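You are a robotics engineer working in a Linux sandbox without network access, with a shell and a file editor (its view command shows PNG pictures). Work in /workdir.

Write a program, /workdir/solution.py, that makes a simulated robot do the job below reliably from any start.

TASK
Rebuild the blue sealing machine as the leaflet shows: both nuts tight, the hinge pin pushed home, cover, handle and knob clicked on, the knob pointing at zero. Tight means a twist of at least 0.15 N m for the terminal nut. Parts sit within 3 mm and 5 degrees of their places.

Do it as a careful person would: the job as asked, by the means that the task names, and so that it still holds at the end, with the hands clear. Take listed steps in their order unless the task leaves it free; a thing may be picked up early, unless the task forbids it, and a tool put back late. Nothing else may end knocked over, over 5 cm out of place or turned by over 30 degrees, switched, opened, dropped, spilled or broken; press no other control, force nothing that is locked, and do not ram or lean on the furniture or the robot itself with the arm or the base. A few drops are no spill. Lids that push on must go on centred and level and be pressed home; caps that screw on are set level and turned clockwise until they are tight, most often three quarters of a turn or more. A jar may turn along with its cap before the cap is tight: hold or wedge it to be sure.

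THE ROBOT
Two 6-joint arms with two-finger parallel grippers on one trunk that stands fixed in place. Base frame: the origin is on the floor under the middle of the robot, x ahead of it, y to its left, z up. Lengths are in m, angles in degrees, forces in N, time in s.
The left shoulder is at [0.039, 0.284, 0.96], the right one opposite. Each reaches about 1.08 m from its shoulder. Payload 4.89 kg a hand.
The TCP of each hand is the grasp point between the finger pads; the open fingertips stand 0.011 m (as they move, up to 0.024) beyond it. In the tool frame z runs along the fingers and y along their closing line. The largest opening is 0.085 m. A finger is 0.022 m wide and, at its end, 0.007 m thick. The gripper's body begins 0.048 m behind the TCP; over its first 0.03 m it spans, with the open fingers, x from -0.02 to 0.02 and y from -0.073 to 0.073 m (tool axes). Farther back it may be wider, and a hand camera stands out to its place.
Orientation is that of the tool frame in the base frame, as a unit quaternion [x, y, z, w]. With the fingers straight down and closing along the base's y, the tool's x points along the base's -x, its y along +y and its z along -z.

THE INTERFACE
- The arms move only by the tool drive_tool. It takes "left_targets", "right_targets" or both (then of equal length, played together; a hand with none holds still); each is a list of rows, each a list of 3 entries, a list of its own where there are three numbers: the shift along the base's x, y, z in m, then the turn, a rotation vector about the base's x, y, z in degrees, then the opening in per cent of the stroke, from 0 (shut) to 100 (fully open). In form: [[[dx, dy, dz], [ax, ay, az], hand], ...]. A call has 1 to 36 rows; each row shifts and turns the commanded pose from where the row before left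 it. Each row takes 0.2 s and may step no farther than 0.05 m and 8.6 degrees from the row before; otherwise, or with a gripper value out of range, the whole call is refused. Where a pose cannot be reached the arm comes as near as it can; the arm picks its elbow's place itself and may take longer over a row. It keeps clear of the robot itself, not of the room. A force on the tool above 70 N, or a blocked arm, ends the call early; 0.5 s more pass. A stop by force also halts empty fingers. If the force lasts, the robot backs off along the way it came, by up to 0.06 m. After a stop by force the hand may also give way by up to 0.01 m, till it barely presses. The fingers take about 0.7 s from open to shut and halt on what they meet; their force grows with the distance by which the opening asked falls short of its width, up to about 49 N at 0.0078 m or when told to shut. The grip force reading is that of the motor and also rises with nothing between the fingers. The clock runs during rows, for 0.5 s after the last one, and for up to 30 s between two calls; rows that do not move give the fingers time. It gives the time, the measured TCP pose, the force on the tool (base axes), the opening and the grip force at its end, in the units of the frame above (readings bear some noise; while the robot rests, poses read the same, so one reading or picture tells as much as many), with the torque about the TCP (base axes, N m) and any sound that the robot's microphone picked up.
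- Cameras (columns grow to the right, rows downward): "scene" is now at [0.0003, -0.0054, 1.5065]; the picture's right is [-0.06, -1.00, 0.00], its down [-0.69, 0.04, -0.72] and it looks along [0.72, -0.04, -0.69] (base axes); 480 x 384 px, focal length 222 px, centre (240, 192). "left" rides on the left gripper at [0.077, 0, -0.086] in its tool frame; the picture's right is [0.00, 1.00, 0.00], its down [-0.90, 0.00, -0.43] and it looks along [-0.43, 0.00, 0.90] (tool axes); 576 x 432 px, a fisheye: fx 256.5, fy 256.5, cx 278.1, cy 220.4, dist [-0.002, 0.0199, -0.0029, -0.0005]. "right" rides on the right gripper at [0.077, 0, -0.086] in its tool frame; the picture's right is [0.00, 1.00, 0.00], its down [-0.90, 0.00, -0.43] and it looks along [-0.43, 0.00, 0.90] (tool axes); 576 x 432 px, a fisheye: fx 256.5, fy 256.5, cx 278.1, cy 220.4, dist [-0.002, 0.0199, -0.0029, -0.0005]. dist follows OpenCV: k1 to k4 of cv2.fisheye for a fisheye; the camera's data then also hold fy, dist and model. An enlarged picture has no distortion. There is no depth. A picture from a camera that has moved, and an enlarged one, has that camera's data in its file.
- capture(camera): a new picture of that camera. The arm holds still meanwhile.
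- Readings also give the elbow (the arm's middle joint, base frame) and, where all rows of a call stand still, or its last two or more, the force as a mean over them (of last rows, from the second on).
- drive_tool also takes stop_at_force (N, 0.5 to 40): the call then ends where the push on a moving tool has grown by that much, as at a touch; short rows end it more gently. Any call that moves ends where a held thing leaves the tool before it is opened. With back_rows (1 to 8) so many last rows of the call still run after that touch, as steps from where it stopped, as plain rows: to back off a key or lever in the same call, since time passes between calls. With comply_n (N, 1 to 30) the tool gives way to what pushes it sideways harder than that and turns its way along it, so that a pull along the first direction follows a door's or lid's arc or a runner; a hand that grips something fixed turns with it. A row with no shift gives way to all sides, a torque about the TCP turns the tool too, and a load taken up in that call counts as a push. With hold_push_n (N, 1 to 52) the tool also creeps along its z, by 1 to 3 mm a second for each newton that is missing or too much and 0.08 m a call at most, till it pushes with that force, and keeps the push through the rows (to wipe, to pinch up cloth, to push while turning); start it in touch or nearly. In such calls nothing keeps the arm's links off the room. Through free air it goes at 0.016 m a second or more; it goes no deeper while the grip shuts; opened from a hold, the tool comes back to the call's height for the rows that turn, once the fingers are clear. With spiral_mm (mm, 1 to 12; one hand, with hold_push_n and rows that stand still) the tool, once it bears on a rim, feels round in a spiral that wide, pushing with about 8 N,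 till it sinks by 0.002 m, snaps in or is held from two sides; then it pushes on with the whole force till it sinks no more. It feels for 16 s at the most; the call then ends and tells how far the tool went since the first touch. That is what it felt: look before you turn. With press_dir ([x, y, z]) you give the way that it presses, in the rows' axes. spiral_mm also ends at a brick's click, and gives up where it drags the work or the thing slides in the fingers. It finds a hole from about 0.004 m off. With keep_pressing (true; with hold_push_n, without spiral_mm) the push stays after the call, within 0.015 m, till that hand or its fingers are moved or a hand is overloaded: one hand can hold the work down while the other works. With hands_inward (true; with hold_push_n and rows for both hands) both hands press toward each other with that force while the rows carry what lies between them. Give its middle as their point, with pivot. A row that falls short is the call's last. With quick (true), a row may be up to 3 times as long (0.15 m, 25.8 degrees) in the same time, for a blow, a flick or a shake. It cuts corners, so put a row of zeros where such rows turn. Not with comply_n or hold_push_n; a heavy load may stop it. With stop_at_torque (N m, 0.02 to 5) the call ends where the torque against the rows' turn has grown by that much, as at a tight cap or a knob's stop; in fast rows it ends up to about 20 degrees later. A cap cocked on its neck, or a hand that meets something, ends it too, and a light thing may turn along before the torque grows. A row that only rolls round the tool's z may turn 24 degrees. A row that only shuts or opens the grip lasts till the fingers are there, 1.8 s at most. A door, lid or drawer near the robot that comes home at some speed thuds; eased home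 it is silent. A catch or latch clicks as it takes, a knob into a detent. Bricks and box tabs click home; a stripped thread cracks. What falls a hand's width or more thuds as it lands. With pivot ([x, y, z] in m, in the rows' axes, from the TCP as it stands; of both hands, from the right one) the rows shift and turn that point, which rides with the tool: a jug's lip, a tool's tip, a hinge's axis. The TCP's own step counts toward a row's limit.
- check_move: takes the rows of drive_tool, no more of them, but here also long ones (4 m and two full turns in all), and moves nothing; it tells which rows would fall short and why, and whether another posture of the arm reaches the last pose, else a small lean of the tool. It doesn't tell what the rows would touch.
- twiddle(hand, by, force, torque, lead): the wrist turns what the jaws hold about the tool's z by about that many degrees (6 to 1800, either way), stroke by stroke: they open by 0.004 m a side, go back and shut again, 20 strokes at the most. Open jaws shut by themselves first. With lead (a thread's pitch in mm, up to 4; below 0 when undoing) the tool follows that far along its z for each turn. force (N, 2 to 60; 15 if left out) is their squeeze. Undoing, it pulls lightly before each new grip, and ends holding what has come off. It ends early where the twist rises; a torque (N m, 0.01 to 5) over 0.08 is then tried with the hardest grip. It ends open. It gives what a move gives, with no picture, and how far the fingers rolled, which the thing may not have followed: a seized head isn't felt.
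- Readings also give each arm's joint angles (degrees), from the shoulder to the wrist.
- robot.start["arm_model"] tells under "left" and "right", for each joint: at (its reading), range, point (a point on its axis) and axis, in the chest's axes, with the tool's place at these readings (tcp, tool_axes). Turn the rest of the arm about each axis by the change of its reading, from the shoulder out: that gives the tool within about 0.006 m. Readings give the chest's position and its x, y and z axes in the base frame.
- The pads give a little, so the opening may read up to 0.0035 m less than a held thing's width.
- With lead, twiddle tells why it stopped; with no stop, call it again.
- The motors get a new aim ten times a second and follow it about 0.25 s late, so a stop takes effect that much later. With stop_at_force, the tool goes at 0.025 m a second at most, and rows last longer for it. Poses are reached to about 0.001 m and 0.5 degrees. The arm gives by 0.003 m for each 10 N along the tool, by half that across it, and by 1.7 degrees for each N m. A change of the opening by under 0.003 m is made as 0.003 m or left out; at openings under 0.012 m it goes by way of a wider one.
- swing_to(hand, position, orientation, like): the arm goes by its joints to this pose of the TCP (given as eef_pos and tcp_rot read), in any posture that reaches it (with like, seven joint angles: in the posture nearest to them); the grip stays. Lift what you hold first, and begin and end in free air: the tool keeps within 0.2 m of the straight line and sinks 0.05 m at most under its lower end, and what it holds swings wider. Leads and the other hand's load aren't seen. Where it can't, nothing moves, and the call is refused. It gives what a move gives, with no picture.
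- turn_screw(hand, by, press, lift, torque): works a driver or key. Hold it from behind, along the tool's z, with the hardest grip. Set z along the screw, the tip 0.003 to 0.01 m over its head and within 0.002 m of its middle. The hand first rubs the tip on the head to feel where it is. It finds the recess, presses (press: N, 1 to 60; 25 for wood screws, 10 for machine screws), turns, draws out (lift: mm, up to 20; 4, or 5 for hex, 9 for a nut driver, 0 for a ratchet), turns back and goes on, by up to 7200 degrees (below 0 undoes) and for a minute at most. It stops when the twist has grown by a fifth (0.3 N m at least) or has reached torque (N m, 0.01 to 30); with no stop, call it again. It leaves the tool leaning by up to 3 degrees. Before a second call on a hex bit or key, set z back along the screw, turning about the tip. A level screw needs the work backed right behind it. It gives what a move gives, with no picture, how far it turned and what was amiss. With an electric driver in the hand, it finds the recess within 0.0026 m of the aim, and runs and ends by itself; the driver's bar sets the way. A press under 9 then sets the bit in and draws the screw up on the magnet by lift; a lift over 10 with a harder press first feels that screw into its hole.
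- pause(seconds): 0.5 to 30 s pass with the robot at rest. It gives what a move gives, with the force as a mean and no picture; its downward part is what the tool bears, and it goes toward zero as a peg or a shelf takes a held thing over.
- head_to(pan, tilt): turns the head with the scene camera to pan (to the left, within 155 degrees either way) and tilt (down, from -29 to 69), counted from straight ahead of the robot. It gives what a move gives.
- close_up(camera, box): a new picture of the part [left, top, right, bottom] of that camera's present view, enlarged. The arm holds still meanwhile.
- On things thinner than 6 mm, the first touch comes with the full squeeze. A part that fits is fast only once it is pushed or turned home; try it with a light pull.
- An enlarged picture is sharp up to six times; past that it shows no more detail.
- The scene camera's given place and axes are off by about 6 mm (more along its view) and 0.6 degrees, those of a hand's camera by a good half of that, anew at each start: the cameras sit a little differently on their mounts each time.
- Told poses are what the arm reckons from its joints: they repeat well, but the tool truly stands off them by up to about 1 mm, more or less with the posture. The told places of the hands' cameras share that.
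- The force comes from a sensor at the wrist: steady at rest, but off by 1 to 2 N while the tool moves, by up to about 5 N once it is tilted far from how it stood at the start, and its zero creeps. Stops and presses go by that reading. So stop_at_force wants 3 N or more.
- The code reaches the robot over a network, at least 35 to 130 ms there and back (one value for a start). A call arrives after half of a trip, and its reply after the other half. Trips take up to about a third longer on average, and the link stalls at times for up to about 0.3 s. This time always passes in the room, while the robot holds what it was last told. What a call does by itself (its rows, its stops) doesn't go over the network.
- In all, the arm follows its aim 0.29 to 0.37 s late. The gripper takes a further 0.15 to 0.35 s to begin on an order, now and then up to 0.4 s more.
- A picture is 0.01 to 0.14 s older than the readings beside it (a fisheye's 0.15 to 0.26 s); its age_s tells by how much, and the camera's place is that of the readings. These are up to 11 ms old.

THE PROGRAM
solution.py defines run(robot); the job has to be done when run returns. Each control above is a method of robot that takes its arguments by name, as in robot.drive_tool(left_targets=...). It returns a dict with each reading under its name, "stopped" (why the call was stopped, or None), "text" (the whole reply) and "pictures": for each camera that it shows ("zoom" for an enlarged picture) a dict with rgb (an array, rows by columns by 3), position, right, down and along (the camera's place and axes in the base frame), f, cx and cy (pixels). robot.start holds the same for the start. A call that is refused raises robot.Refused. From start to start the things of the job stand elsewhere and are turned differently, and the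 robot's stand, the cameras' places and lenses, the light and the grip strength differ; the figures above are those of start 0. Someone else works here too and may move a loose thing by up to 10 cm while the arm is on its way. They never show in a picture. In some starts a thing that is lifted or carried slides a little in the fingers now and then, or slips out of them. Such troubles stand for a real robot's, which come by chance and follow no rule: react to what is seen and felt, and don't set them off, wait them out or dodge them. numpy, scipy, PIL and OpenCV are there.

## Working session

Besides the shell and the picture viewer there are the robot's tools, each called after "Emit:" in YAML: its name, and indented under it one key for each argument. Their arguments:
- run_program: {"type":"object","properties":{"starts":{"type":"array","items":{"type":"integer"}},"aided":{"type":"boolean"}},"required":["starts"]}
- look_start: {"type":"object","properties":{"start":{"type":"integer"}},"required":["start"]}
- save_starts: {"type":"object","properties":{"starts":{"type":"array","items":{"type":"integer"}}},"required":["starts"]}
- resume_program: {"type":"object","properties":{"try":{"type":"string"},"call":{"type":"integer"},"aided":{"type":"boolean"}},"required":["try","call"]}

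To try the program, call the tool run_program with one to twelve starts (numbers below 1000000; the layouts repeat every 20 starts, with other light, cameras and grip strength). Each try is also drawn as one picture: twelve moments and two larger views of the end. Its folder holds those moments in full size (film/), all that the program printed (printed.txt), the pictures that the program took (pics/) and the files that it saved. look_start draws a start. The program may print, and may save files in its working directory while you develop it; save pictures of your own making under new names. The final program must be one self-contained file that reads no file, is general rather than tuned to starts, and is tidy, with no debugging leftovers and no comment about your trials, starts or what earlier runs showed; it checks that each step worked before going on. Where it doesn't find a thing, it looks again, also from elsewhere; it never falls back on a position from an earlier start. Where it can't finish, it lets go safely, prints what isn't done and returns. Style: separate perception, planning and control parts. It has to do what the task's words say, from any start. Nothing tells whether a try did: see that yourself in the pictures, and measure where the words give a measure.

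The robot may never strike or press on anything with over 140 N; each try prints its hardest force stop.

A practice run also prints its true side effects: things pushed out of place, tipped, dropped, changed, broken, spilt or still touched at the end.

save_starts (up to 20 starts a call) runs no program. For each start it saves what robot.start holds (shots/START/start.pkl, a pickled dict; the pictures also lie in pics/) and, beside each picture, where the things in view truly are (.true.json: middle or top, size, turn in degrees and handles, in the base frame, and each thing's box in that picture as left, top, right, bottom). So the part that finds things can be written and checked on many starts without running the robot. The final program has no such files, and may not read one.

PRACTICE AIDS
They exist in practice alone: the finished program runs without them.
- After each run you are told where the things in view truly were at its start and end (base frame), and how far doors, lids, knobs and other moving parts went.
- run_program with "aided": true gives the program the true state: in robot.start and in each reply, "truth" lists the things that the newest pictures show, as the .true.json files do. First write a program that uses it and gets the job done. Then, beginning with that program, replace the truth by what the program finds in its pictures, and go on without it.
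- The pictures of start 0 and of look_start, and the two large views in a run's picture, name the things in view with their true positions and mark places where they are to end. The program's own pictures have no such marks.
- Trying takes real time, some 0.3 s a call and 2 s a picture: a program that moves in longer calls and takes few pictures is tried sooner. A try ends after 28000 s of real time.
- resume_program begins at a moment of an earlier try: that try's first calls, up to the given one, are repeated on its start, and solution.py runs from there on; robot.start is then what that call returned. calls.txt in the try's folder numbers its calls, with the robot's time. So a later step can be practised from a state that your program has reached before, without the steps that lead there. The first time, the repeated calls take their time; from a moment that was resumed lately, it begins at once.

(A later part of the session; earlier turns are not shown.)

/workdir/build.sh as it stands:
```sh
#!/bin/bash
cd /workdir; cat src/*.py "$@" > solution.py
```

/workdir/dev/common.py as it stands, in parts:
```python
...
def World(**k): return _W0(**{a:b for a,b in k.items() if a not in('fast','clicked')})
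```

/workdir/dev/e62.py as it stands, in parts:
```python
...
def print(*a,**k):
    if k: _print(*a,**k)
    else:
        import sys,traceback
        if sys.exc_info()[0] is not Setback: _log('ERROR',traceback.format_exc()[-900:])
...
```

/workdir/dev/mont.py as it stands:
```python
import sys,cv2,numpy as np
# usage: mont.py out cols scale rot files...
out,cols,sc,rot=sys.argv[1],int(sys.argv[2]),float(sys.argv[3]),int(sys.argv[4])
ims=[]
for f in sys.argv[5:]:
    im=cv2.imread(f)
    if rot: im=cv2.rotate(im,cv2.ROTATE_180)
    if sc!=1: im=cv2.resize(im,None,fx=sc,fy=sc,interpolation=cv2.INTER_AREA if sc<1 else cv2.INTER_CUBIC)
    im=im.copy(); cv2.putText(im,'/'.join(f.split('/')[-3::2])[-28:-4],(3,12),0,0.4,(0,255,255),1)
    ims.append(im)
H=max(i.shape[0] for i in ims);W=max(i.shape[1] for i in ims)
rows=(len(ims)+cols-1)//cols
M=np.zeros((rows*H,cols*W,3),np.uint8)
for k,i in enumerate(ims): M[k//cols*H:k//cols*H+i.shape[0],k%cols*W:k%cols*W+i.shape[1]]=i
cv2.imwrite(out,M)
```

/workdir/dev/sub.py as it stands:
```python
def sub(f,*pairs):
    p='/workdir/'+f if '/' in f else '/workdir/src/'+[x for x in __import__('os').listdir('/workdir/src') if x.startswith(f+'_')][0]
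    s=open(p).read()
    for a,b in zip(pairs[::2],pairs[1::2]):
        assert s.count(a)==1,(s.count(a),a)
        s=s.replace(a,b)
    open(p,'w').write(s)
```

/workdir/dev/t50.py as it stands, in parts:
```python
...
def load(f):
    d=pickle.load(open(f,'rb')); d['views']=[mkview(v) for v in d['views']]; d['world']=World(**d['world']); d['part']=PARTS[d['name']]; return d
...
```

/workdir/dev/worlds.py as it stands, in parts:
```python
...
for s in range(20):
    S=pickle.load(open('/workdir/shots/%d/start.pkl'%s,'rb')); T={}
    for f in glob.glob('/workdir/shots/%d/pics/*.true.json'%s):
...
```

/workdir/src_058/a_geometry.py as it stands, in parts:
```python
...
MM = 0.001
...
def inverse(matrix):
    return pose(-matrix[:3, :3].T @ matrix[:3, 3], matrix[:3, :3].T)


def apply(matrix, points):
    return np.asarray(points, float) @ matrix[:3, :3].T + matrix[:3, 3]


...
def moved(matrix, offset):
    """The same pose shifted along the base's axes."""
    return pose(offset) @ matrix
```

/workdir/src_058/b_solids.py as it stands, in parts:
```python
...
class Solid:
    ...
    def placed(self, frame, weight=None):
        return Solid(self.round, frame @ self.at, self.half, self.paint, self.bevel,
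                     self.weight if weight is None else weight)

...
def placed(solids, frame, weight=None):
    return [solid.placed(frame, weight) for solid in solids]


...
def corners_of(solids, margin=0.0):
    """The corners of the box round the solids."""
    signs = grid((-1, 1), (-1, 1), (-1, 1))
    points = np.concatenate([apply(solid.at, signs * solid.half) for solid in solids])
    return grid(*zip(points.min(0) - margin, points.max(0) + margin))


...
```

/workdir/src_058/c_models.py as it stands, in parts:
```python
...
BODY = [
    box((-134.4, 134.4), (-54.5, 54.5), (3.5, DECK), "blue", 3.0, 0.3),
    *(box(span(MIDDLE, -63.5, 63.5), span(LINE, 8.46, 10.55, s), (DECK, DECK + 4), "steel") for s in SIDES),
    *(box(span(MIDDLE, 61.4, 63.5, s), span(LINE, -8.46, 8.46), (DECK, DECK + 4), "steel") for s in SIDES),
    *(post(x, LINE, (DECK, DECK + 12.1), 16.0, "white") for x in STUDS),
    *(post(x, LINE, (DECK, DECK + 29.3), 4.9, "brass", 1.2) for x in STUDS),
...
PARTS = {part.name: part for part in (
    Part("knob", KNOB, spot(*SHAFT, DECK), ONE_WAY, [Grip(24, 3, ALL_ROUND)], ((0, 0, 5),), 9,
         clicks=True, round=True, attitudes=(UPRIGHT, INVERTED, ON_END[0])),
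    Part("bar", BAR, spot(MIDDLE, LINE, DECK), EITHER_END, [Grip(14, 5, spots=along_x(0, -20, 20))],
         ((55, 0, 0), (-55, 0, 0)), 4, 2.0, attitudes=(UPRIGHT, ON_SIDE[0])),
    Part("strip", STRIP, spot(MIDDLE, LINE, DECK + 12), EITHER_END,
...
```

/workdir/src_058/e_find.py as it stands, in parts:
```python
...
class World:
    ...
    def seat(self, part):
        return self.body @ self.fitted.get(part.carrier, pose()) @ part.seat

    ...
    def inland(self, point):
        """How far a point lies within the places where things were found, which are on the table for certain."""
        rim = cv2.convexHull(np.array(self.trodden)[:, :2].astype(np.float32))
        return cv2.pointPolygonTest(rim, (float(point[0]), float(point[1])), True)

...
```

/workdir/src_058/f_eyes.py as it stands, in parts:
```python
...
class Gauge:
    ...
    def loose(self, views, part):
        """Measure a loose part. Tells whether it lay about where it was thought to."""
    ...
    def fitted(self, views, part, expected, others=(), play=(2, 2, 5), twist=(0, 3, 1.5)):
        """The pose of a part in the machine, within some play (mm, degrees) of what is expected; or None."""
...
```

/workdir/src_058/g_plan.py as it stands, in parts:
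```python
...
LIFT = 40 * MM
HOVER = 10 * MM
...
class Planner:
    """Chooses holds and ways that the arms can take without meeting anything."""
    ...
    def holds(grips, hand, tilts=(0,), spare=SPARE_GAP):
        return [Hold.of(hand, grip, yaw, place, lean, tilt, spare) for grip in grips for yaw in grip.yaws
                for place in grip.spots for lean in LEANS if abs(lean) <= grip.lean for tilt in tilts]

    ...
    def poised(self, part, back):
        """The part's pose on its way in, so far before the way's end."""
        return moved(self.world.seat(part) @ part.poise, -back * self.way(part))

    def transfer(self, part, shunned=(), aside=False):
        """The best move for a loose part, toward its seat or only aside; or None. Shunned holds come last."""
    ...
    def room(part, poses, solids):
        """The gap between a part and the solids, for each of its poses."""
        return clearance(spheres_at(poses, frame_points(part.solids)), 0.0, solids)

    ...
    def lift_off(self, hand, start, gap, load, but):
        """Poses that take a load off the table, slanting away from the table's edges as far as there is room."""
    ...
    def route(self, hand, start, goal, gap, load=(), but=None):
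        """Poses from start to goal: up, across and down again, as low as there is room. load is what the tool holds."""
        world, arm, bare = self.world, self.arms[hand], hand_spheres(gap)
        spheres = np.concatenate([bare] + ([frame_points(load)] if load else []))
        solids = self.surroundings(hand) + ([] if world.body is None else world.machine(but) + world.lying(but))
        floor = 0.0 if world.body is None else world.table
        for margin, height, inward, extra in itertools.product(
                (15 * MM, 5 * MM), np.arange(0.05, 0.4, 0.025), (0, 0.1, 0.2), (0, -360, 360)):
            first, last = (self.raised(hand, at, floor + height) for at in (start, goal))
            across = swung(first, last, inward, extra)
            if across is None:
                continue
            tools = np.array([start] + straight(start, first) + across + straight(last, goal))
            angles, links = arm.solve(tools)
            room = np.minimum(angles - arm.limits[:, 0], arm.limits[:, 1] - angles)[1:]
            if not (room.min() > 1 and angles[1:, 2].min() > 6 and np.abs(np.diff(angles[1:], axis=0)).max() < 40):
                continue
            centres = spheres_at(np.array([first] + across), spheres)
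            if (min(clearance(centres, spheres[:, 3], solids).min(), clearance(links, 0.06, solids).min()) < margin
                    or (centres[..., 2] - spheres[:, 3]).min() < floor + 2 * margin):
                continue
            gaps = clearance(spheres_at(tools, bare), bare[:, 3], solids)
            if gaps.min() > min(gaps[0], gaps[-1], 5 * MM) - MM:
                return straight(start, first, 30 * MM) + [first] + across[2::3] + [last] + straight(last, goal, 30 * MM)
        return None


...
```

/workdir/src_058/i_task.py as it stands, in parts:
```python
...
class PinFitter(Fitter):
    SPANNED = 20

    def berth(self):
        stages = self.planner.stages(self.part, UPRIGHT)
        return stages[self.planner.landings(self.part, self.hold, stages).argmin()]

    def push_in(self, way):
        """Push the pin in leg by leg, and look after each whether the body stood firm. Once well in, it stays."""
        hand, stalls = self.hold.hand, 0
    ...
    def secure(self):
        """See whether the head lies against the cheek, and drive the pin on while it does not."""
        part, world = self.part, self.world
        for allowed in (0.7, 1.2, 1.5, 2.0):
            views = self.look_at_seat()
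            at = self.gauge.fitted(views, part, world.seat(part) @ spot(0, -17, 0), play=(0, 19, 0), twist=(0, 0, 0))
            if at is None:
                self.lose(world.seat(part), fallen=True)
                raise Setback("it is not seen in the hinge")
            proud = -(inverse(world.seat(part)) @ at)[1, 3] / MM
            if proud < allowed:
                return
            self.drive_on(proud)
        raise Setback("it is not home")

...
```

```bash
cd /workdir && python3 - <<'E'
exec(open('/workdir/dev/sub.py').read())
sub('i','play=(0, 19, 0), twist=(0, 0, 0))','play=(1, 19, 0), twist=(0, 0, 5))','SPANNED = 20','SPANNED = 24')
E
cat dev/t15.py; grep -n "def inland" -B2 -A10 src/e_find.py; grep -n "trodden" src/*.py; grep -h "DROP" runs/058_start4[16]/log.txt runs/058_start51/log.txt | tr '\n' ' '; ls shots | head -3; python3 -c "
import json;d=json.load(open(sorted(__import__('glob').glob('/workdir/shots/1/pics/*scene*.true.json'))[0]));print([ (t.get('name'),t.get('size')) for t in (d if isinstance(d,list) else d.get('things',d))][:30])"
```

```text
exec(open('/workdir/dev/common.py').read())
Ws=pickle.load(open('/workdir/dev/worlds.pkl','rb'))
def fk(S,h,q):
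    m=S['arm_model'][h]; T=pose(np.array(m['tcp'])+S['chest position'],np.array(m['tool_axes']).T); q=np.insert(q,2,0)
    for k in range(6,-1,-1):
        p=np.array(m['point'][k])+S['chest position']; T=pose(p)@turn(m['axis'][k],q[k]-m['at'][k])@pose(-p)@T
    return T
if sys.argv[1]=='fk':
  S=Ws[0][1]; rng=np.random.default_rng(0)
  for h in HANDS:
    K=Kinematics(S,h); e=[]
    for k in range(200):
        T=pose(rng.uniform((.5,-.3,.74),(.95,.3,1)))@turn(Z,rng.uniform(0,360))@FINGERS_DOWN@turn(Y,rng.uniform(-45,45))
        q=K.solve(T[None])[0][0]
        if np.isfinite(q).all(): e.append(apart(fk(S,h,q),T))
    print(h,len(e),np.max(e,0))
  sys.exit()
for s in map(int,sys.argv[1:]):
    d,S=Ws[s]; W=World(**copy.deepcopy(d)); P=Planner(S,W); t0=time.time(); out='%d:'%s; at=dict(PARKED)
    def go(h,goal,gap,load=(),but=None):
        global out
        o=other(h)
        if at[o] is not PARKED[o]:
            if P.route(o,at[o],PARKED[o],.04) is None: out+=' NOPARK'
            at[o]=PARKED[o]
        r=P.route(h,at[h],goal,gap,load,but)
        if r is None: out+=' NOROUTE'
        at[h]=goal
    desc=lambda H,T:'%s%d'%(H.hand[0].upper(),round(np.degrees(np.arcsin(H.tool[:3,2]@H.anchor[:3,0]))))+('T%.0f'%apart(H.tool,H.pick)[1] if apart(H.tool,H.pick)[1]>1 else '')+'N'*(H.spare<.01)
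    o=P.overlook(apply(W.body,[0,0,DECK*MM]),(.14,.18)); out+=' look '+(o[0] if o else 'NONE'); go(*o,FULL_GAP)
    for n,p in PARTS.items():
        out+=' |'
        for k in range(3):
            T=P.transfer(p)
            if T: T.source=W.loose[n]@T.first
            if T is None: out+=' NONE'; break
            H=T.hold; go(H.hand,moved(T.source@H.pick,LIFT*Z),H.open_gap)
            load=placed(p.solids,inverse(H.tool))
            if T.stage is not None:
                go(H.hand,moved(T.stage@T.alike@H.tool,LIFT*Z),H.width,load,n); W.loose[n]=T.stage; out+=' stage '+desc(H,T.source@H.tool); continue
            seat=W.seat(p)@T.alike
            go(H.hand,P.poised(p,p.depth*MM+HOVER)@T.alike@H.tool,H.width,load,n); out+=' '+desc(H,seat@H.tool)
            at[H.hand]=moved(seat@H.tool,LIFT*Z)
            break
        del W.loose[n]; W.fitted[n]=inverse(W.body)@W.seat(p)
        if n=='pin':
            H=P.hold_on_seat(p,p.grips); out+='' if H else ' NOREGRIP'
        if p.clicks:
            H=P.hold_on_seat(p,[Grip(0,16.5,ALL_ROUND[::3])]); out+='' if H else ' NOTHUMB'
        if 'nut' in n:
            r=P.stroke(p)
            if r is None: out+=' NOSTROKE'
            else: out+=' s%d %s'%(r[1],desc(r[0],W.body@p.seat@r[0].tool)); go(r[0].hand,moved(W.body@p.seat@r[0].tool,LIFT*Z),.04)
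    print(out,'t%.0f'%(time.time()-t0),flush=True)
259-        return np.median(gaps) > -2 * MM and gaps.min() < 10 * MM
260-
261:    def inland(self, point):
262-        """How far a point lies within the places where things were found, which are on the table for certain."""
263-        rim = cv2.convexHull(np.array(self.trodden)[:, :2].astype(np.float32))
264-        return cv2.pointPolygonTest(rim, (float(point[0]), float(point[1])), True)
265-
266-    def guesses(self, part, views, centre, radius):
267-        """The few places on the table or the deck where pictures hint at a lost part, the likeliest first."""
268-        views = [view.behind(view.blinds + placed(LEAFLET, self.leaflet)) for view in views]
269-        known, finds = self.machine() + self.lying(), []
270-        table = Chart(views, np.r_[centre[:2], self.table], radius)
271-        deck = Chart(views, apply(self.body, DECK * MM * Z), 0.25)
src/e_find.py:217:    trodden: list = field(default_factory=list)
src/e_find.py:263:        rim = cv2.convexHull(np.array(self.trodden)[:, :2].astype(np.float32))
src/e_find.py:298:            self.trodden.append(at[:3, 3])
src/i_task.py:66:        world.trodden += list(apply(world.body, corners_of(BODY[:1])))
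  68  139 DROP 17/29  283  634 DROP 3/29  380  833 DROP 23/27  652 1461 DROP 11/17  778 1706 DROP 3/16  967 2328 DROP 1/11 1043 2468 DROP 15/28   45   80 DROP 2/23  208  387 DROP 8/16  414  781 DROP 2/9  486  903 DROP 3/12  649 1266 DROP 9/14  716 1392 DROP 8/24  784 1508 DROP 15/31   42   70 DROP 18/25  227  692 DROP 10/21  287  794 DROP 3/13  402 1034 DROP 3/9  468 1150 DROP 4/15  628 1493 DROP 12/48  734 1683 DROP 10/36 0
1
10
[('sealing machine body', [0.27, 0.11, 0.103]), ('insulating bar', [0.12, 0.014, 0.012]), ('heating strip', [0.184, 0.016, 0.004]), ('pressing arm', [0.242, 0.026, 0.042]), ('hinge pin', [0.016, 0.064, 0.016]), ('terminal nut', [0.023, 0.023, 0.013]), ('terminal nut', [0.023, 0.023, 0.013]), ('strip cover', [0.116, 0.027, 0.016]), ('arm handle', [0.068, 0.036, 0.015]), ('timer knob', [0.024, 0.024, 0.016]), ('strip rest', [0.15, 0.04, 0.016])]
```

```bash
cd /workdir && export OMP_NUM_THREADS=1 OPENBLAS_NUM_THREADS=1; cat > dev/t53.py <<'E'
exec(open('/workdir/dev/common.py').read())
Ws=pickle.load(open('/workdir/dev/worlds.pkl','rb'))
ims=[]; tot=[]
for s in map(int,sys.argv[2:]):
    d,S=Ws[s]; W=World(**copy.deepcopy(d)); P=Planner(S,W); t0=time.time(); out='%d:'%s
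    if len(W.trodden)<12: W.trodden=[a[:3,3] for a in W.loose.values()]+list(apply(W.body,corners_of(BODY[:1])))
    pic=pickle.load(open('/workdir/shots/%d/start.pkl'%s,'rb'))['pictures']['scene']
    xs,ys=np.meshgrid(np.arange(1.25,.2,-.003),np.arange(.65,-.65,-.003),indexing='ij'); p=np.dstack([xs,ys,xs*0+.73])-pic['position']
    z=p@np.array(pic['along']); im=cv2.remap(np.array(pic['rgb']),(pic['cx']+pic['f']*(p@np.array(pic['right']))/z).astype('f'),(pic['cy']+pic['f']*(p@np.array(pic['down']))/z).astype('f'),1)
    px=lambda q:(int((.65-q[1])/.003),int((1.25-q[0])/.003))
    def go(H,a,goal,load,n):
        global out
        up=P.lift_off(H.hand,a,H.width,load,n); r=P.route(H.hand,up[-1],goal,H.width,load,n)
        if r is None: out+=' NOROUTE'; return
        c=np.array([(t@inverse(H.tool))[:3,3] for t in up+r]); m=min(W.inland(q) for q in c)
        out+=' %s %dr h%.0f in%.0f'%(n[:3],len(r),(c[:,2].max()-.73)*100,m*100); tot.append((len(r),c[:,2].max()-.73,sum(W.inland(q)<-.03 for q in c)))
        cv2.polylines(im,[np.array([px(q) for q in c])],False,(255,0,0) if n=='arm' else (0,200,0),1,cv2.LINE_AA)
    for n,p in PARTS.items():
        for k in range(3):
            T=P.transfer(p); H=T.hold; a=W.loose[n]@T.first@H.pick; load=placed(p.solids,inverse(H.tool))
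            if T.stage is not None: go(H,a,moved(T.stage@T.alike@H.tool,LIFT*Z),load,n); W.loose[n]=T.stage; continue
            go(H,a,P.poised(p,p.depth*MM+HOVER)@T.alike@H.tool,load,n); break
        del W.loose[n]; W.fitted[n]=inverse(W.body)@W.seat(p)
    cv2.putText(im,str(s),(5,20),0,.7,(255,255,0),2); ims.append(im); print(out,'t%.0f'%(time.time()-t0),flush=True)
print(np.mean(tot,0))
cv2.imwrite(sys.argv[1],np.vstack([np.hstack(ims[k:k+5]) for k in range(0,len(ims),5)])[...,::-1])
E
./build.sh; (python3 dev/t53.py /tmp/r1.png 0 1 2 3 4 5 6 7 8 9 > /tmp/r1.txt &  python3 dev/t53.py /tmp/r2.png 10 11 12 13 14 15 16 17 18 19 > /tmp/r2.txt; wait); cat /tmp/r1.txt /tmp/r2.txt; python3 -c "
import cv2,numpy as np;cv2.imwrite('/tmp/m.png',np.vstack([cv2.imread('/tmp/r%d.png'%k) for k in (1,2)]))"
```

```text
0: kno 24r h10 in-0 bar 30r h10 in0 str 29r h10 in0 fir 15r h10 in-0 sec 22r h10 in9 cov 13r h10 in0 arm 16r h13 in-0 pin 11r h13 in5 han 27r h12 in-0 t4
1: kno 30r h10 in-0 bar 29r h10 in0 str 28r h10 in4 fir 11r h10 in-0 sec 14r h12 in8 cov 25r h10 in3 arm 28r h13 in-0 pin 11r h13 in2 han 25r h15 in-0 t4
2: kno 24r h10 in-0 bar 12r h10 in0 str 9r h10 in3 fir 14r h10 in3 sec 23r h10 in6 cov 14r h12 in0 arm 16r h13 in-0 pin 11r h13 in2 han 29r h15 in-1 t4
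3: kno 23r h10 in-1 bar 26r h10 in0 str 9r h10 in0 fir 13r h10 in-0 sec 12r h10 in0 cov 15r h12 in0 arm 16r h13 in-0 pin 10r h13 in4 han 15r h15 in-0 t4
4: kno 24r h10 in-1 bar 29r h10 in-0 str 10r h10 in1 fir 16r h10 in-0 sec 24r h10 in7 cov 15r h12 in-0 arm 14r h13 in0 pin 10r h13 in5 han 13r h14 in-0 t4
5: kno 16r h10 in-2 bar 29r h7 in0 str 28r h10 in5 fir 36r h10 in-6 sec 23r h12 in1 cov 32r h10 in-8 arm 34r h13 in0 pin 40r h17 in4 han 16r h13 in-0 t5
6: kno 23r h15 in-1 bar 14r h10 in-0 str 9r h10 in4 fir 14r h10 in0 sec 34r h10 in7 cov 12r h10 in3 arm 31r h13 in-0 pin 10r h13 in-0 han 13r h13 in-0 t4
7: kno 35r h10 in-3 bar 12r h10 in1 str 9r h10 in0 fir 9r h10 in7 sec 31r h10 in9 cov 17r h10 in-0 arm 16r h13 in-0 pin 9r h13 in7 han 14r h15 in-0 t4
8: kno 24r h10 in-1 bar 13r h12 in0 str 9r h10 in2 fir 9r h10 in1 sec 12r h10 in2 cov 10r h10 in0 arm 16r h13 in-0 pin 11r h13 in3 han 19r h12 in-2 t4
9: kno 28r h10 in-0 bar 14r h10 in0 str 9r h10 in3 fir 8r h10 in7 sec 13r h10 in4 cov 13r h10 in-0 arm 14r h13 in-0 pin 10r h13 in2 han 14r h15 in-0 t4
[18.289  0.113  0.311]
10: kno 22r h10 in-0 bar 27r h10 in0 str 10r h10 in0 fir 12r h10 in1 sec 17r h10 in10 cov 13r h10 in0 arm 15r h13 in-0 pin 11r h13 in-0 han 16r h15 in-0 t4
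11: kno 25r h10 in-2 bar 10r h7 in-0 bar 14r h12 in0 str 35r h15 in-0 fir 18r h12 in4 sec 16r h12 in4 cov 48r h15 in0 arm 36r h16 in-10 pin 10r h13 in0 han 10r h13 in1 t5
12: kno 16r h10 in-1 bar 30r h7 in-12 str 28r h10 in5 fir 34r h10 in-5 sec 31r h10 in-6 cov 22r h10 in1 arm 32r h13 in-0 pin 32r h14 in1 han 43r h17 in-0 t5
13: kno 26r h10 in-1 bar 15r h12 in0 str 37r h15 in3 fir 9r h10 in6 sec 25r h10 in0 cov 17r h15 in-0 arm 36r h16 in0 pin 11r h13 in7 han 15r h15 in-0 t5
14: kno 26r h10 in-3 bar 12r h10 in0 str 10r h10 in6 fir 11r h10 in0 sec 13r h10 in1 cov 14r h10 in-0 arm 15r h13 in-0 pin 10r h13 in2 han 24r h12 in-0 t4
15: kno 23r h10 in-1 bar 33r h9 in-1 str 13r h15 in2 fir 14r h10 in-0 sec 24r h12 in3 cov 14r h12 in-0 arm 37r h16 in0 pin 10r h13 in6 han 13r h15 in2 t5
16: kno 33r h10 in-4 bar 21r h9 in-1 str 11r h13 in0 fir 27r h10 in-0 sec 17r h12 in9 cov 14r h12 in0 arm 29r h18 in-2 pin 11r h13 in0 han 19r h15 in-0 t4
17: kno 25r h10 in-3 bar 31r h9 in-2 str 9r h10 in3 fir 21r h12 in-0 sec 26r h10 in9 cov 28r h10 in0 arm 51r h18 in0 pin 11r h13 in2 han 15r h12 in-0 t6
18: kno 23r h10 in-1 bar 14r h10 in0 str 9r h10 in0 fir 15r h10 in-0 sec 22r h10 in4 cov 11r h10 in5 arm 14r h13 in0 pin 10r h13 in3 han 20r h12 in-0 t4
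19: kno 23r h10 in-1 bar 23r h9 in-1 str 30r h13 in3 fir 23r h10 in4 sec 13r h12 in1 cov 16r h15 in-0 arm 26r h16 in-3 pin 10r h13 in5 han 11r h13 in-0 t4
[20.352  0.118  0.681]
```

View /tmp/m.png

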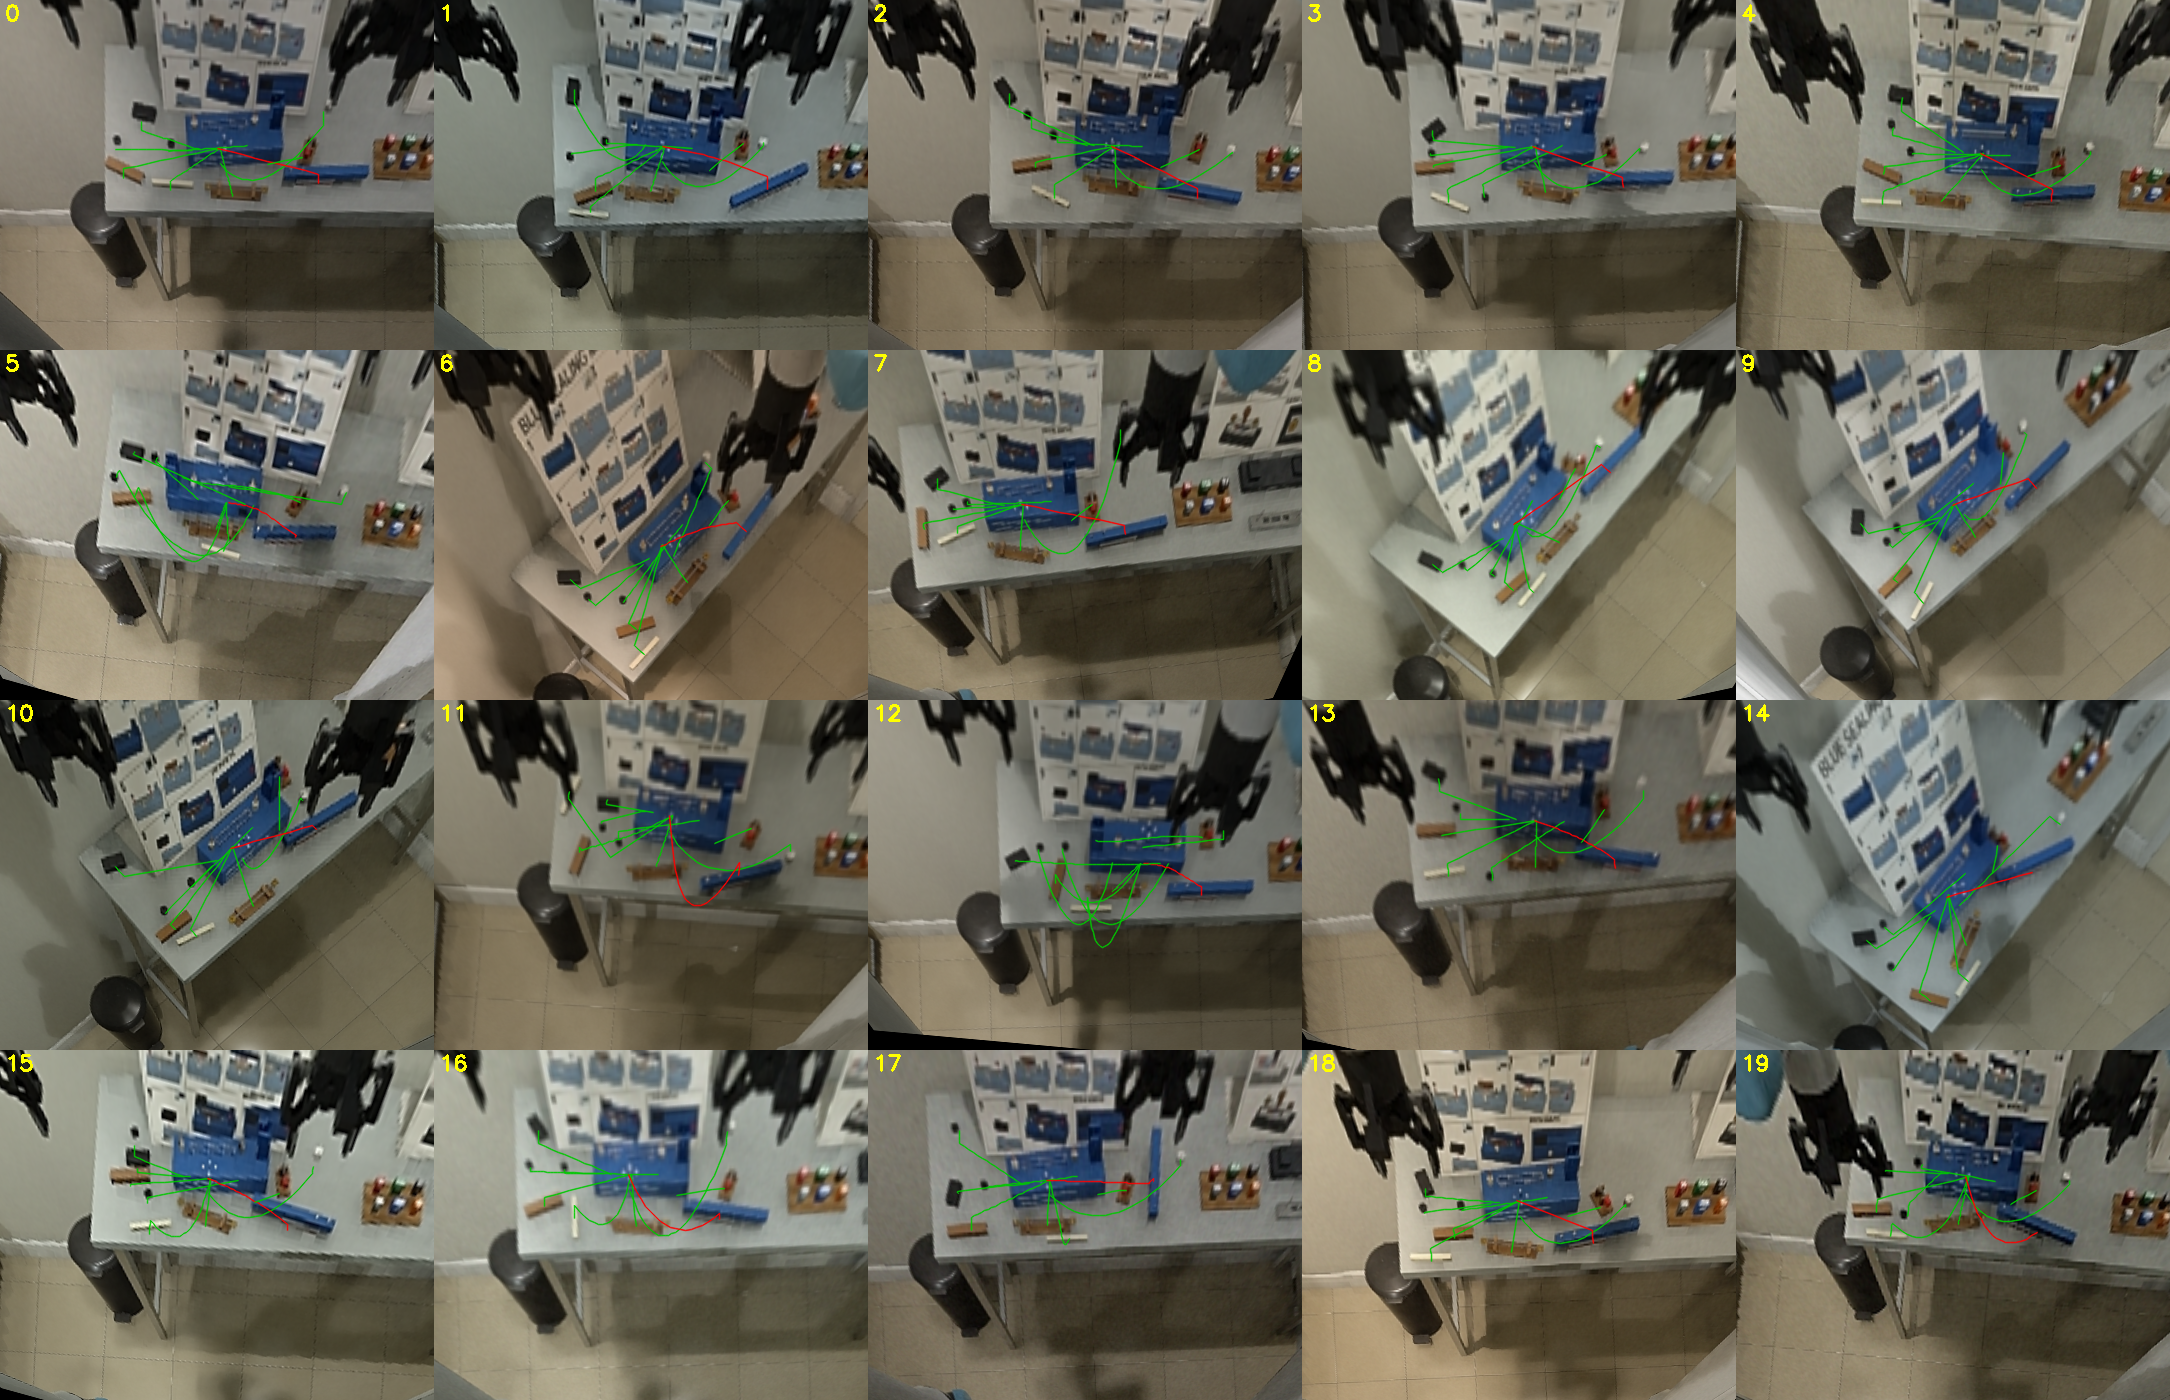

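```bash
cd /workdir && export OMP_NUM_THREADS=1 OPENBLAS_NUM_THREADS=1; python3 - <<'E'
exec(open('/workdir/dev/sub.py').read())
sub('g','''        """Poses from start to goal: up, across and down again, as low as there is room. load is what the tool holds."""
''','''        """Poses from start to goal: up, across and down again, as low as there is room.

        load is what the tool holds. That is rather lifted higher than swung out toward the table's edge.
        """
''','''        for margin, height, inward, extra in itertools.product(
                (15 * MM, 5 * MM), np.arange(0.05, 0.4, 0.025), (0, 0.1, 0.2), (0, -360, 360)):
''','''        arches = sorted(itertools.product(np.arange(0.05, 0.4, 0.025), (0, 0.05, 0.1, 0.2) if load else (0, 0.1, 0.2)),
                        key=lambda arch: arch[0] + 6 * arch[1] ** 2 * bool(load))
        for margin, (height, inward), extra in itertools.product((15 * MM, 5 * MM), arches, (0, -360, 360)):
''')
E
./build.sh; (python3 dev/t53.py /tmp/r1.png 0 1 2 3 4 5 6 7 8 9 > /tmp/r1.txt &  python3 dev/t53.py /tmp/r2.png 10 11 12 13 14 15 16 17 18 19 > /tmp/r2.txt; wait); cat /tmp/r1.txt /tmp/r2.txt; python3 -c "
import cv2,numpy as np;cv2.imwrite('/tmp/m.png',cv2.resize(np.vstack([cv2.imread('/tmp/r%d.png'%k) for k in (1,2)]),None,fx=.8,fy=.8,interpolation=3))"
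```

```text
0: kno 16r h12 in-0 bar 30r h10 in0 str 29r h10 in0 fir 15r h10 in-0 sec 22r h10 in9 cov 13r h10 in0 arm 16r h13 in-0 pin 11r h13 in5 han 27r h12 in-0 t3
1: kno 30r h10 in-0 bar 29r h10 in0 str 28r h10 in4 fir 11r h10 in-0 sec 14r h12 in8 cov 25r h10 in3 arm 28r h13 in-0 pin 11r h13 in2 han 23r h15 in-0 t4
2: kno 19r h10 in-0 bar 12r h10 in0 str 9r h10 in3 fir 14r h10 in3 sec 23r h10 in6 cov 14r h12 in0 arm 16r h13 in-0 pin 11r h13 in2 han 29r h15 in-1 t3
3: kno 21r h10 in-1 bar 26r h10 in0 str 9r h10 in0 fir 13r h10 in-0 sec 12r h10 in0 cov 15r h12 in0 arm 16r h13 in-0 pin 10r h13 in4 han 15r h15 in-0 t3
4: kno 19r h10 in-1 bar 29r h10 in-0 str 10r h10 in1 fir 16r h10 in-0 sec 24r h10 in7 cov 15r h12 in-0 arm 14r h13 in0 pin 10r h13 in5 han 13r h14 in-0 t3
5: kno 16r h10 in-2 bar 29r h7 in0 str 28r h10 in5 fir 18r h12 in-0 sec 23r h12 in1 cov 29r h12 in0 arm 34r h13 in0 pin 40r h17 in4 han 16r h13 in-0 t4
6: kno 23r h15 in-1 bar 14r h10 in-0 str 9r h10 in4 fir 14r h10 in0 sec 34r h10 in7 cov 12r h10 in3 arm 31r h13 in-0 pin 10r h13 in-0 han 13r h13 in-0 t3
7: kno 27r h12 in-0 bar 12r h10 in1 str 9r h10 in0 fir 9r h10 in7 sec 31r h10 in9 cov 17r h10 in-0 arm 16r h13 in-0 pin 9r h13 in7 han 14r h15 in-0 t3
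8: kno 19r h10 in-1 bar 13r h12 in0 str 9r h10 in2 fir 9r h10 in1 sec 12r h10 in2 cov 10r h10 in0 arm 16r h13 in-0 pin 11r h13 in3 han 19r h12 in-2 t3
9: kno 30r h12 in-0 bar 14r h10 in0 str 9r h10 in3 fir 8r h10 in7 sec 13r h10 in4 cov 13r h10 in-0 arm 14r h13 in-0 pin 10r h13 in2 han 14r h15 in-0 t3
[17.689  0.114  0.   ]
10: kno 22r h10 in-0 bar 27r h10 in0 str 10r h10 in0 fir 12r h10 in1 sec 17r h10 in10 cov 13r h10 in0 arm 15r h13 in-0 pin 11r h13 in-0 han 16r h15 in-0 t3
11: kno 20r h10 in-2 bar 10r h7 in-0 bar 14r h12 in0 str 35r h15 in-0 fir 18r h12 in4 sec 16r h12 in4 cov 48r h15 in0 arm 18r h18 in-0 pin 10r h13 in0 han 10r h13 in1 t4
12: kno 16r h10 in-1 bar 11r h10 in0 str 28r h10 in5 fir 18r h12 in2 sec 29r h12 in-0 cov 17r h12 in1 arm 32r h13 in-0 pin 32r h14 in1 han 43r h17 in-0 t4
13: kno 30r h15 in-1 bar 15r h12 in0 str 37r h15 in3 fir 9r h10 in6 sec 25r h10 in0 cov 17r h15 in-0 arm 36r h16 in0 pin 11r h13 in7 han 15r h15 in-0 t4
14: kno 26r h10 in-3 bar 12r h10 in0 str 10r h10 in6 fir 11r h10 in0 sec 13r h10 in1 cov 14r h10 in-0 arm 15r h13 in-0 pin 10r h13 in2 han 24r h12 in-0 t3
15: kno 15r h12 in-1 bar 33r h9 in0 str 13r h15 in2 fir 14r h10 in-0 sec 24r h12 in3 cov 14r h12 in-0 arm 37r h16 in0 pin 10r h13 in6 han 13r h15 in2 t4
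16: kno 17r h15 in-0 bar 20r h9 in0 str 11r h13 in0 fir 27r h10 in-0 sec 17r h12 in9 cov 14r h12 in0 arm 24r h18 in0 pin 11r h13 in0 han 19r h15 in-0 t3
17: kno 20r h10 in-2 bar 31r h9 in0 str 9r h10 in3 fir 21r h12 in-0 sec 26r h10 in9 cov 28r h10 in0 arm 51r h18 in0 pin 11r h13 in2 han 15r h12 in-0 t5
18: kno 18r h10 in-1 bar 14r h10 in0 str 9r h10 in0 fir 15r h10 in-0 sec 22r h10 in4 cov 11r h10 in5 arm 14r h13 in0 pin 10r h13 in3 han 20r h12 in-0 t3
19: kno 19r h10 in-1 bar 14r h12 in0 str 30r h13 in3 fir 23r h10 in4 sec 13r h12 in1 cov 16r h15 in-0 arm 18r h18 in-0 pin 10r h13 in5 han 11r h13 in-0 t3
[19.011  0.122  0.044]
```

View /tmp/m.png

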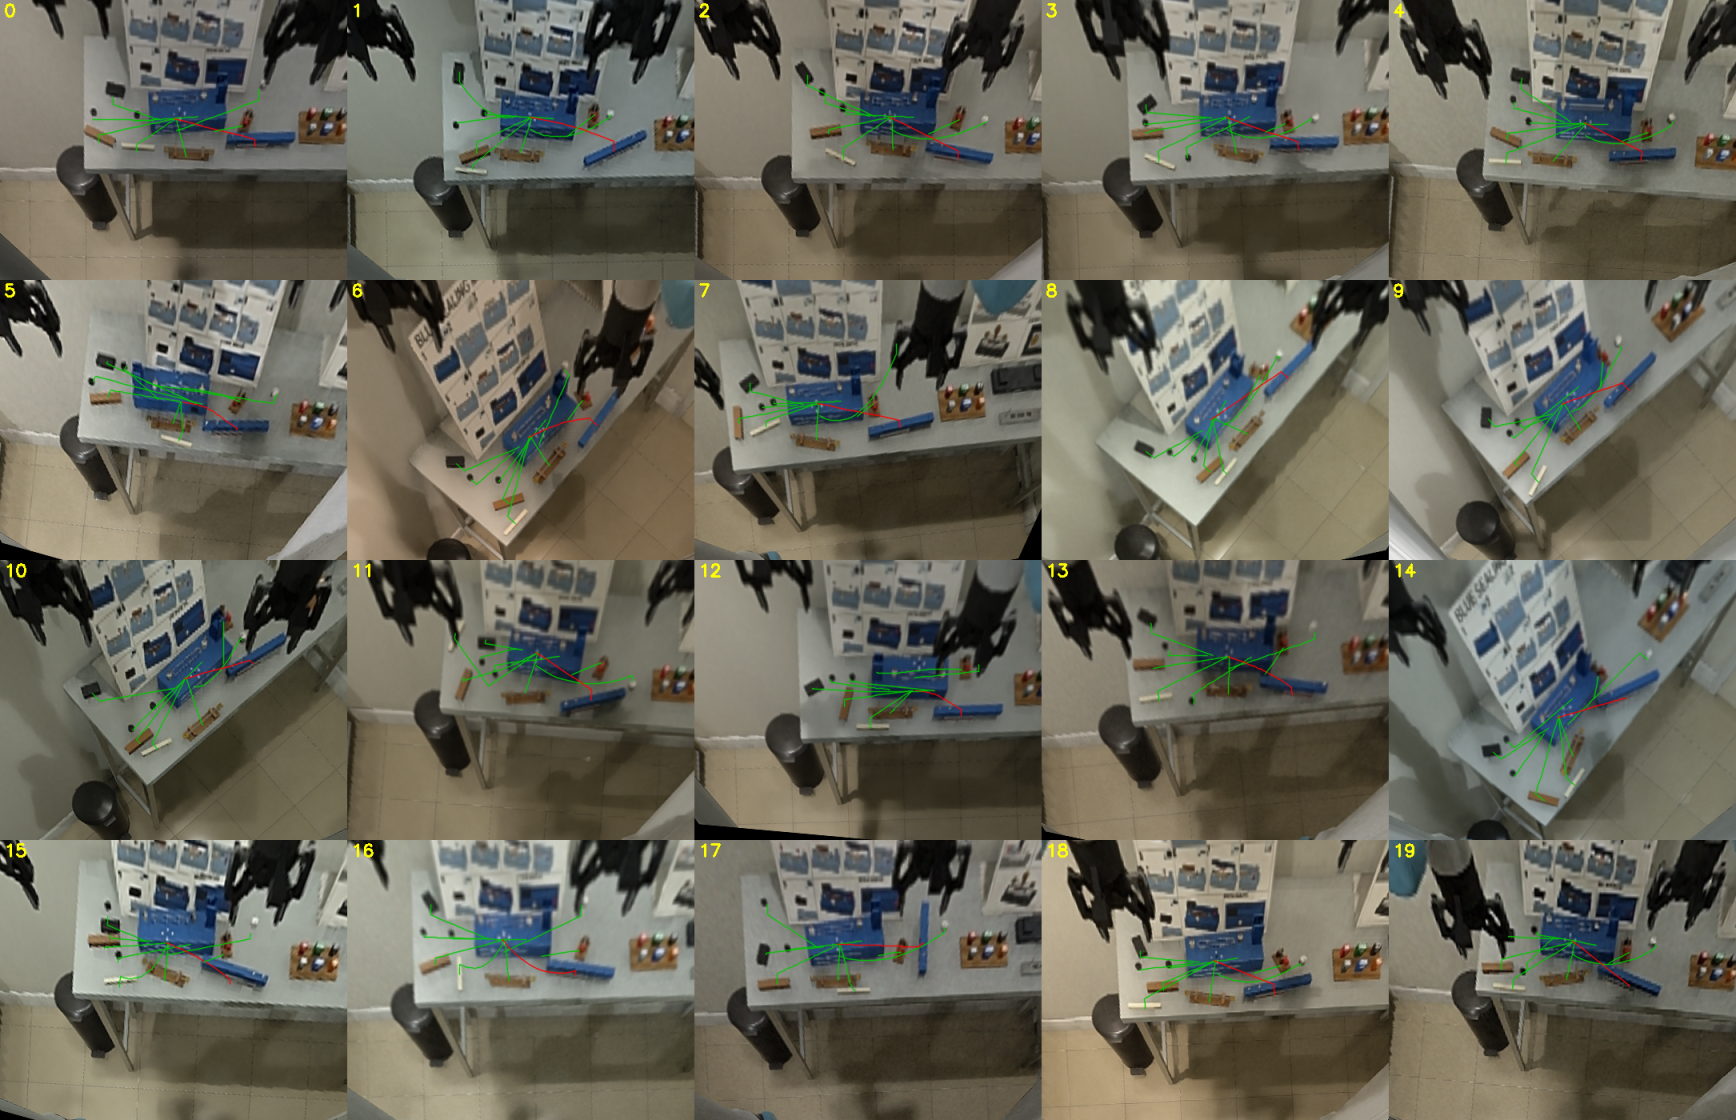

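```bash
cd /workdir; diff -r src src_058 | head -50; ls runs/058_start44/*tumbled*| head -30
```

```text
diff -r src/g_plan.py src_058/g_plan.py
498,501c498
<         """Poses from start to goal: up, across and down again, as low as there is room.
< 
<         load is what the tool holds. That is rather lifted higher than swung out toward the table's edge.
<         """
---
>         """Poses from start to goal: up, across and down again, as low as there is room. load is what the tool holds."""
506,508c503,504
<         arches = sorted(itertools.product(np.arange(0.05, 0.4, 0.025), (0, 0.05, 0.1, 0.2) if load else (0, 0.1, 0.2)),
<                         key=lambda arch: arch[0] + 6 * arch[1] ** 2 * bool(load))
<         for margin, (height, inward), extra in itertools.product((15 * MM, 5 * MM), arches, (0, -360, 360)):
---
>         for margin, height, inward, extra in itertools.product(
>                 (15 * MM, 5 * MM), np.arange(0.05, 0.4, 0.025), (0, 0.1, 0.2), (0, -360, 360)):
diff -r src/i_task.py src_058/i_task.py
678c678
<     SPANNED = 24
---
>     SPANNED = 20
707c707
<             at = self.gauge.fitted(views, part, world.seat(part) @ spot(0, -17, 0), play=(1, 19, 0), twist=(0, 0, 5))
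---
>             at = self.gauge.fitted(views, part, world.seat(part) @ spot(0, -17, 0), play=(0, 19, 0), twist=(0, 0, 0))
runs/058_start44/f009_tumbled.jpg
runs/058_start44/f009_tumbled.pkl
runs/058_start44/f010_tumbled.jpg
runs/058_start44/f010_tumbled.pkl
runs/058_start44/f011_tumbled.jpg
runs/058_start44/f011_tumbled.pkl
runs/058_start44/f012_tumbled.jpg
runs/058_start44/f012_tumbled.pkl
runs/058_start44/f013_tumbled.jpg
runs/058_start44/f013_tumbled.pkl
runs/058_start44/f014_tumbled.jpg
runs/058_start44/f014_tumbled.pkl
runs/058_start44/f015_tumbled.jpg
runs/058_start44/f015_tumbled.pkl
runs/058_start44/f016_tumbled.jpg
runs/058_start44/f016_tumbled.pkl
runs/058_start44/f017_tumbled.jpg
runs/058_start44/f017_tumbled.pkl
runs/058_start44/f018_tumbled.jpg
runs/058_start44/f018_tumbled.pkl
runs/058_start44/f019_tumbled.jpg
runs/058_start44/f019_tumbled.pkl
runs/058_start44/f020_tumbled.jpg
runs/058_start44/f020_tumbled.pkl
runs/058_start44/f021_tumbled.jpg
runs/058_start44/f021_tumbled.pkl
runs/058_start44/f022_tumbled.jpg
runs/058_start44/f022_tumbled.pkl
runs/058_start44/f023_tumbled.jpg
runs/058_start44/f023_tumbled.pkl
```

```bash
cd /workdir && export OMP_NUM_THREADS=1; python3 dev/mont.py /tmp/m.png 2 0.6 0 $(ls runs/058_start44/*tumbled.jpg | sed -n '1p;2p;5p;12p')
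```

```text
(no output)
```

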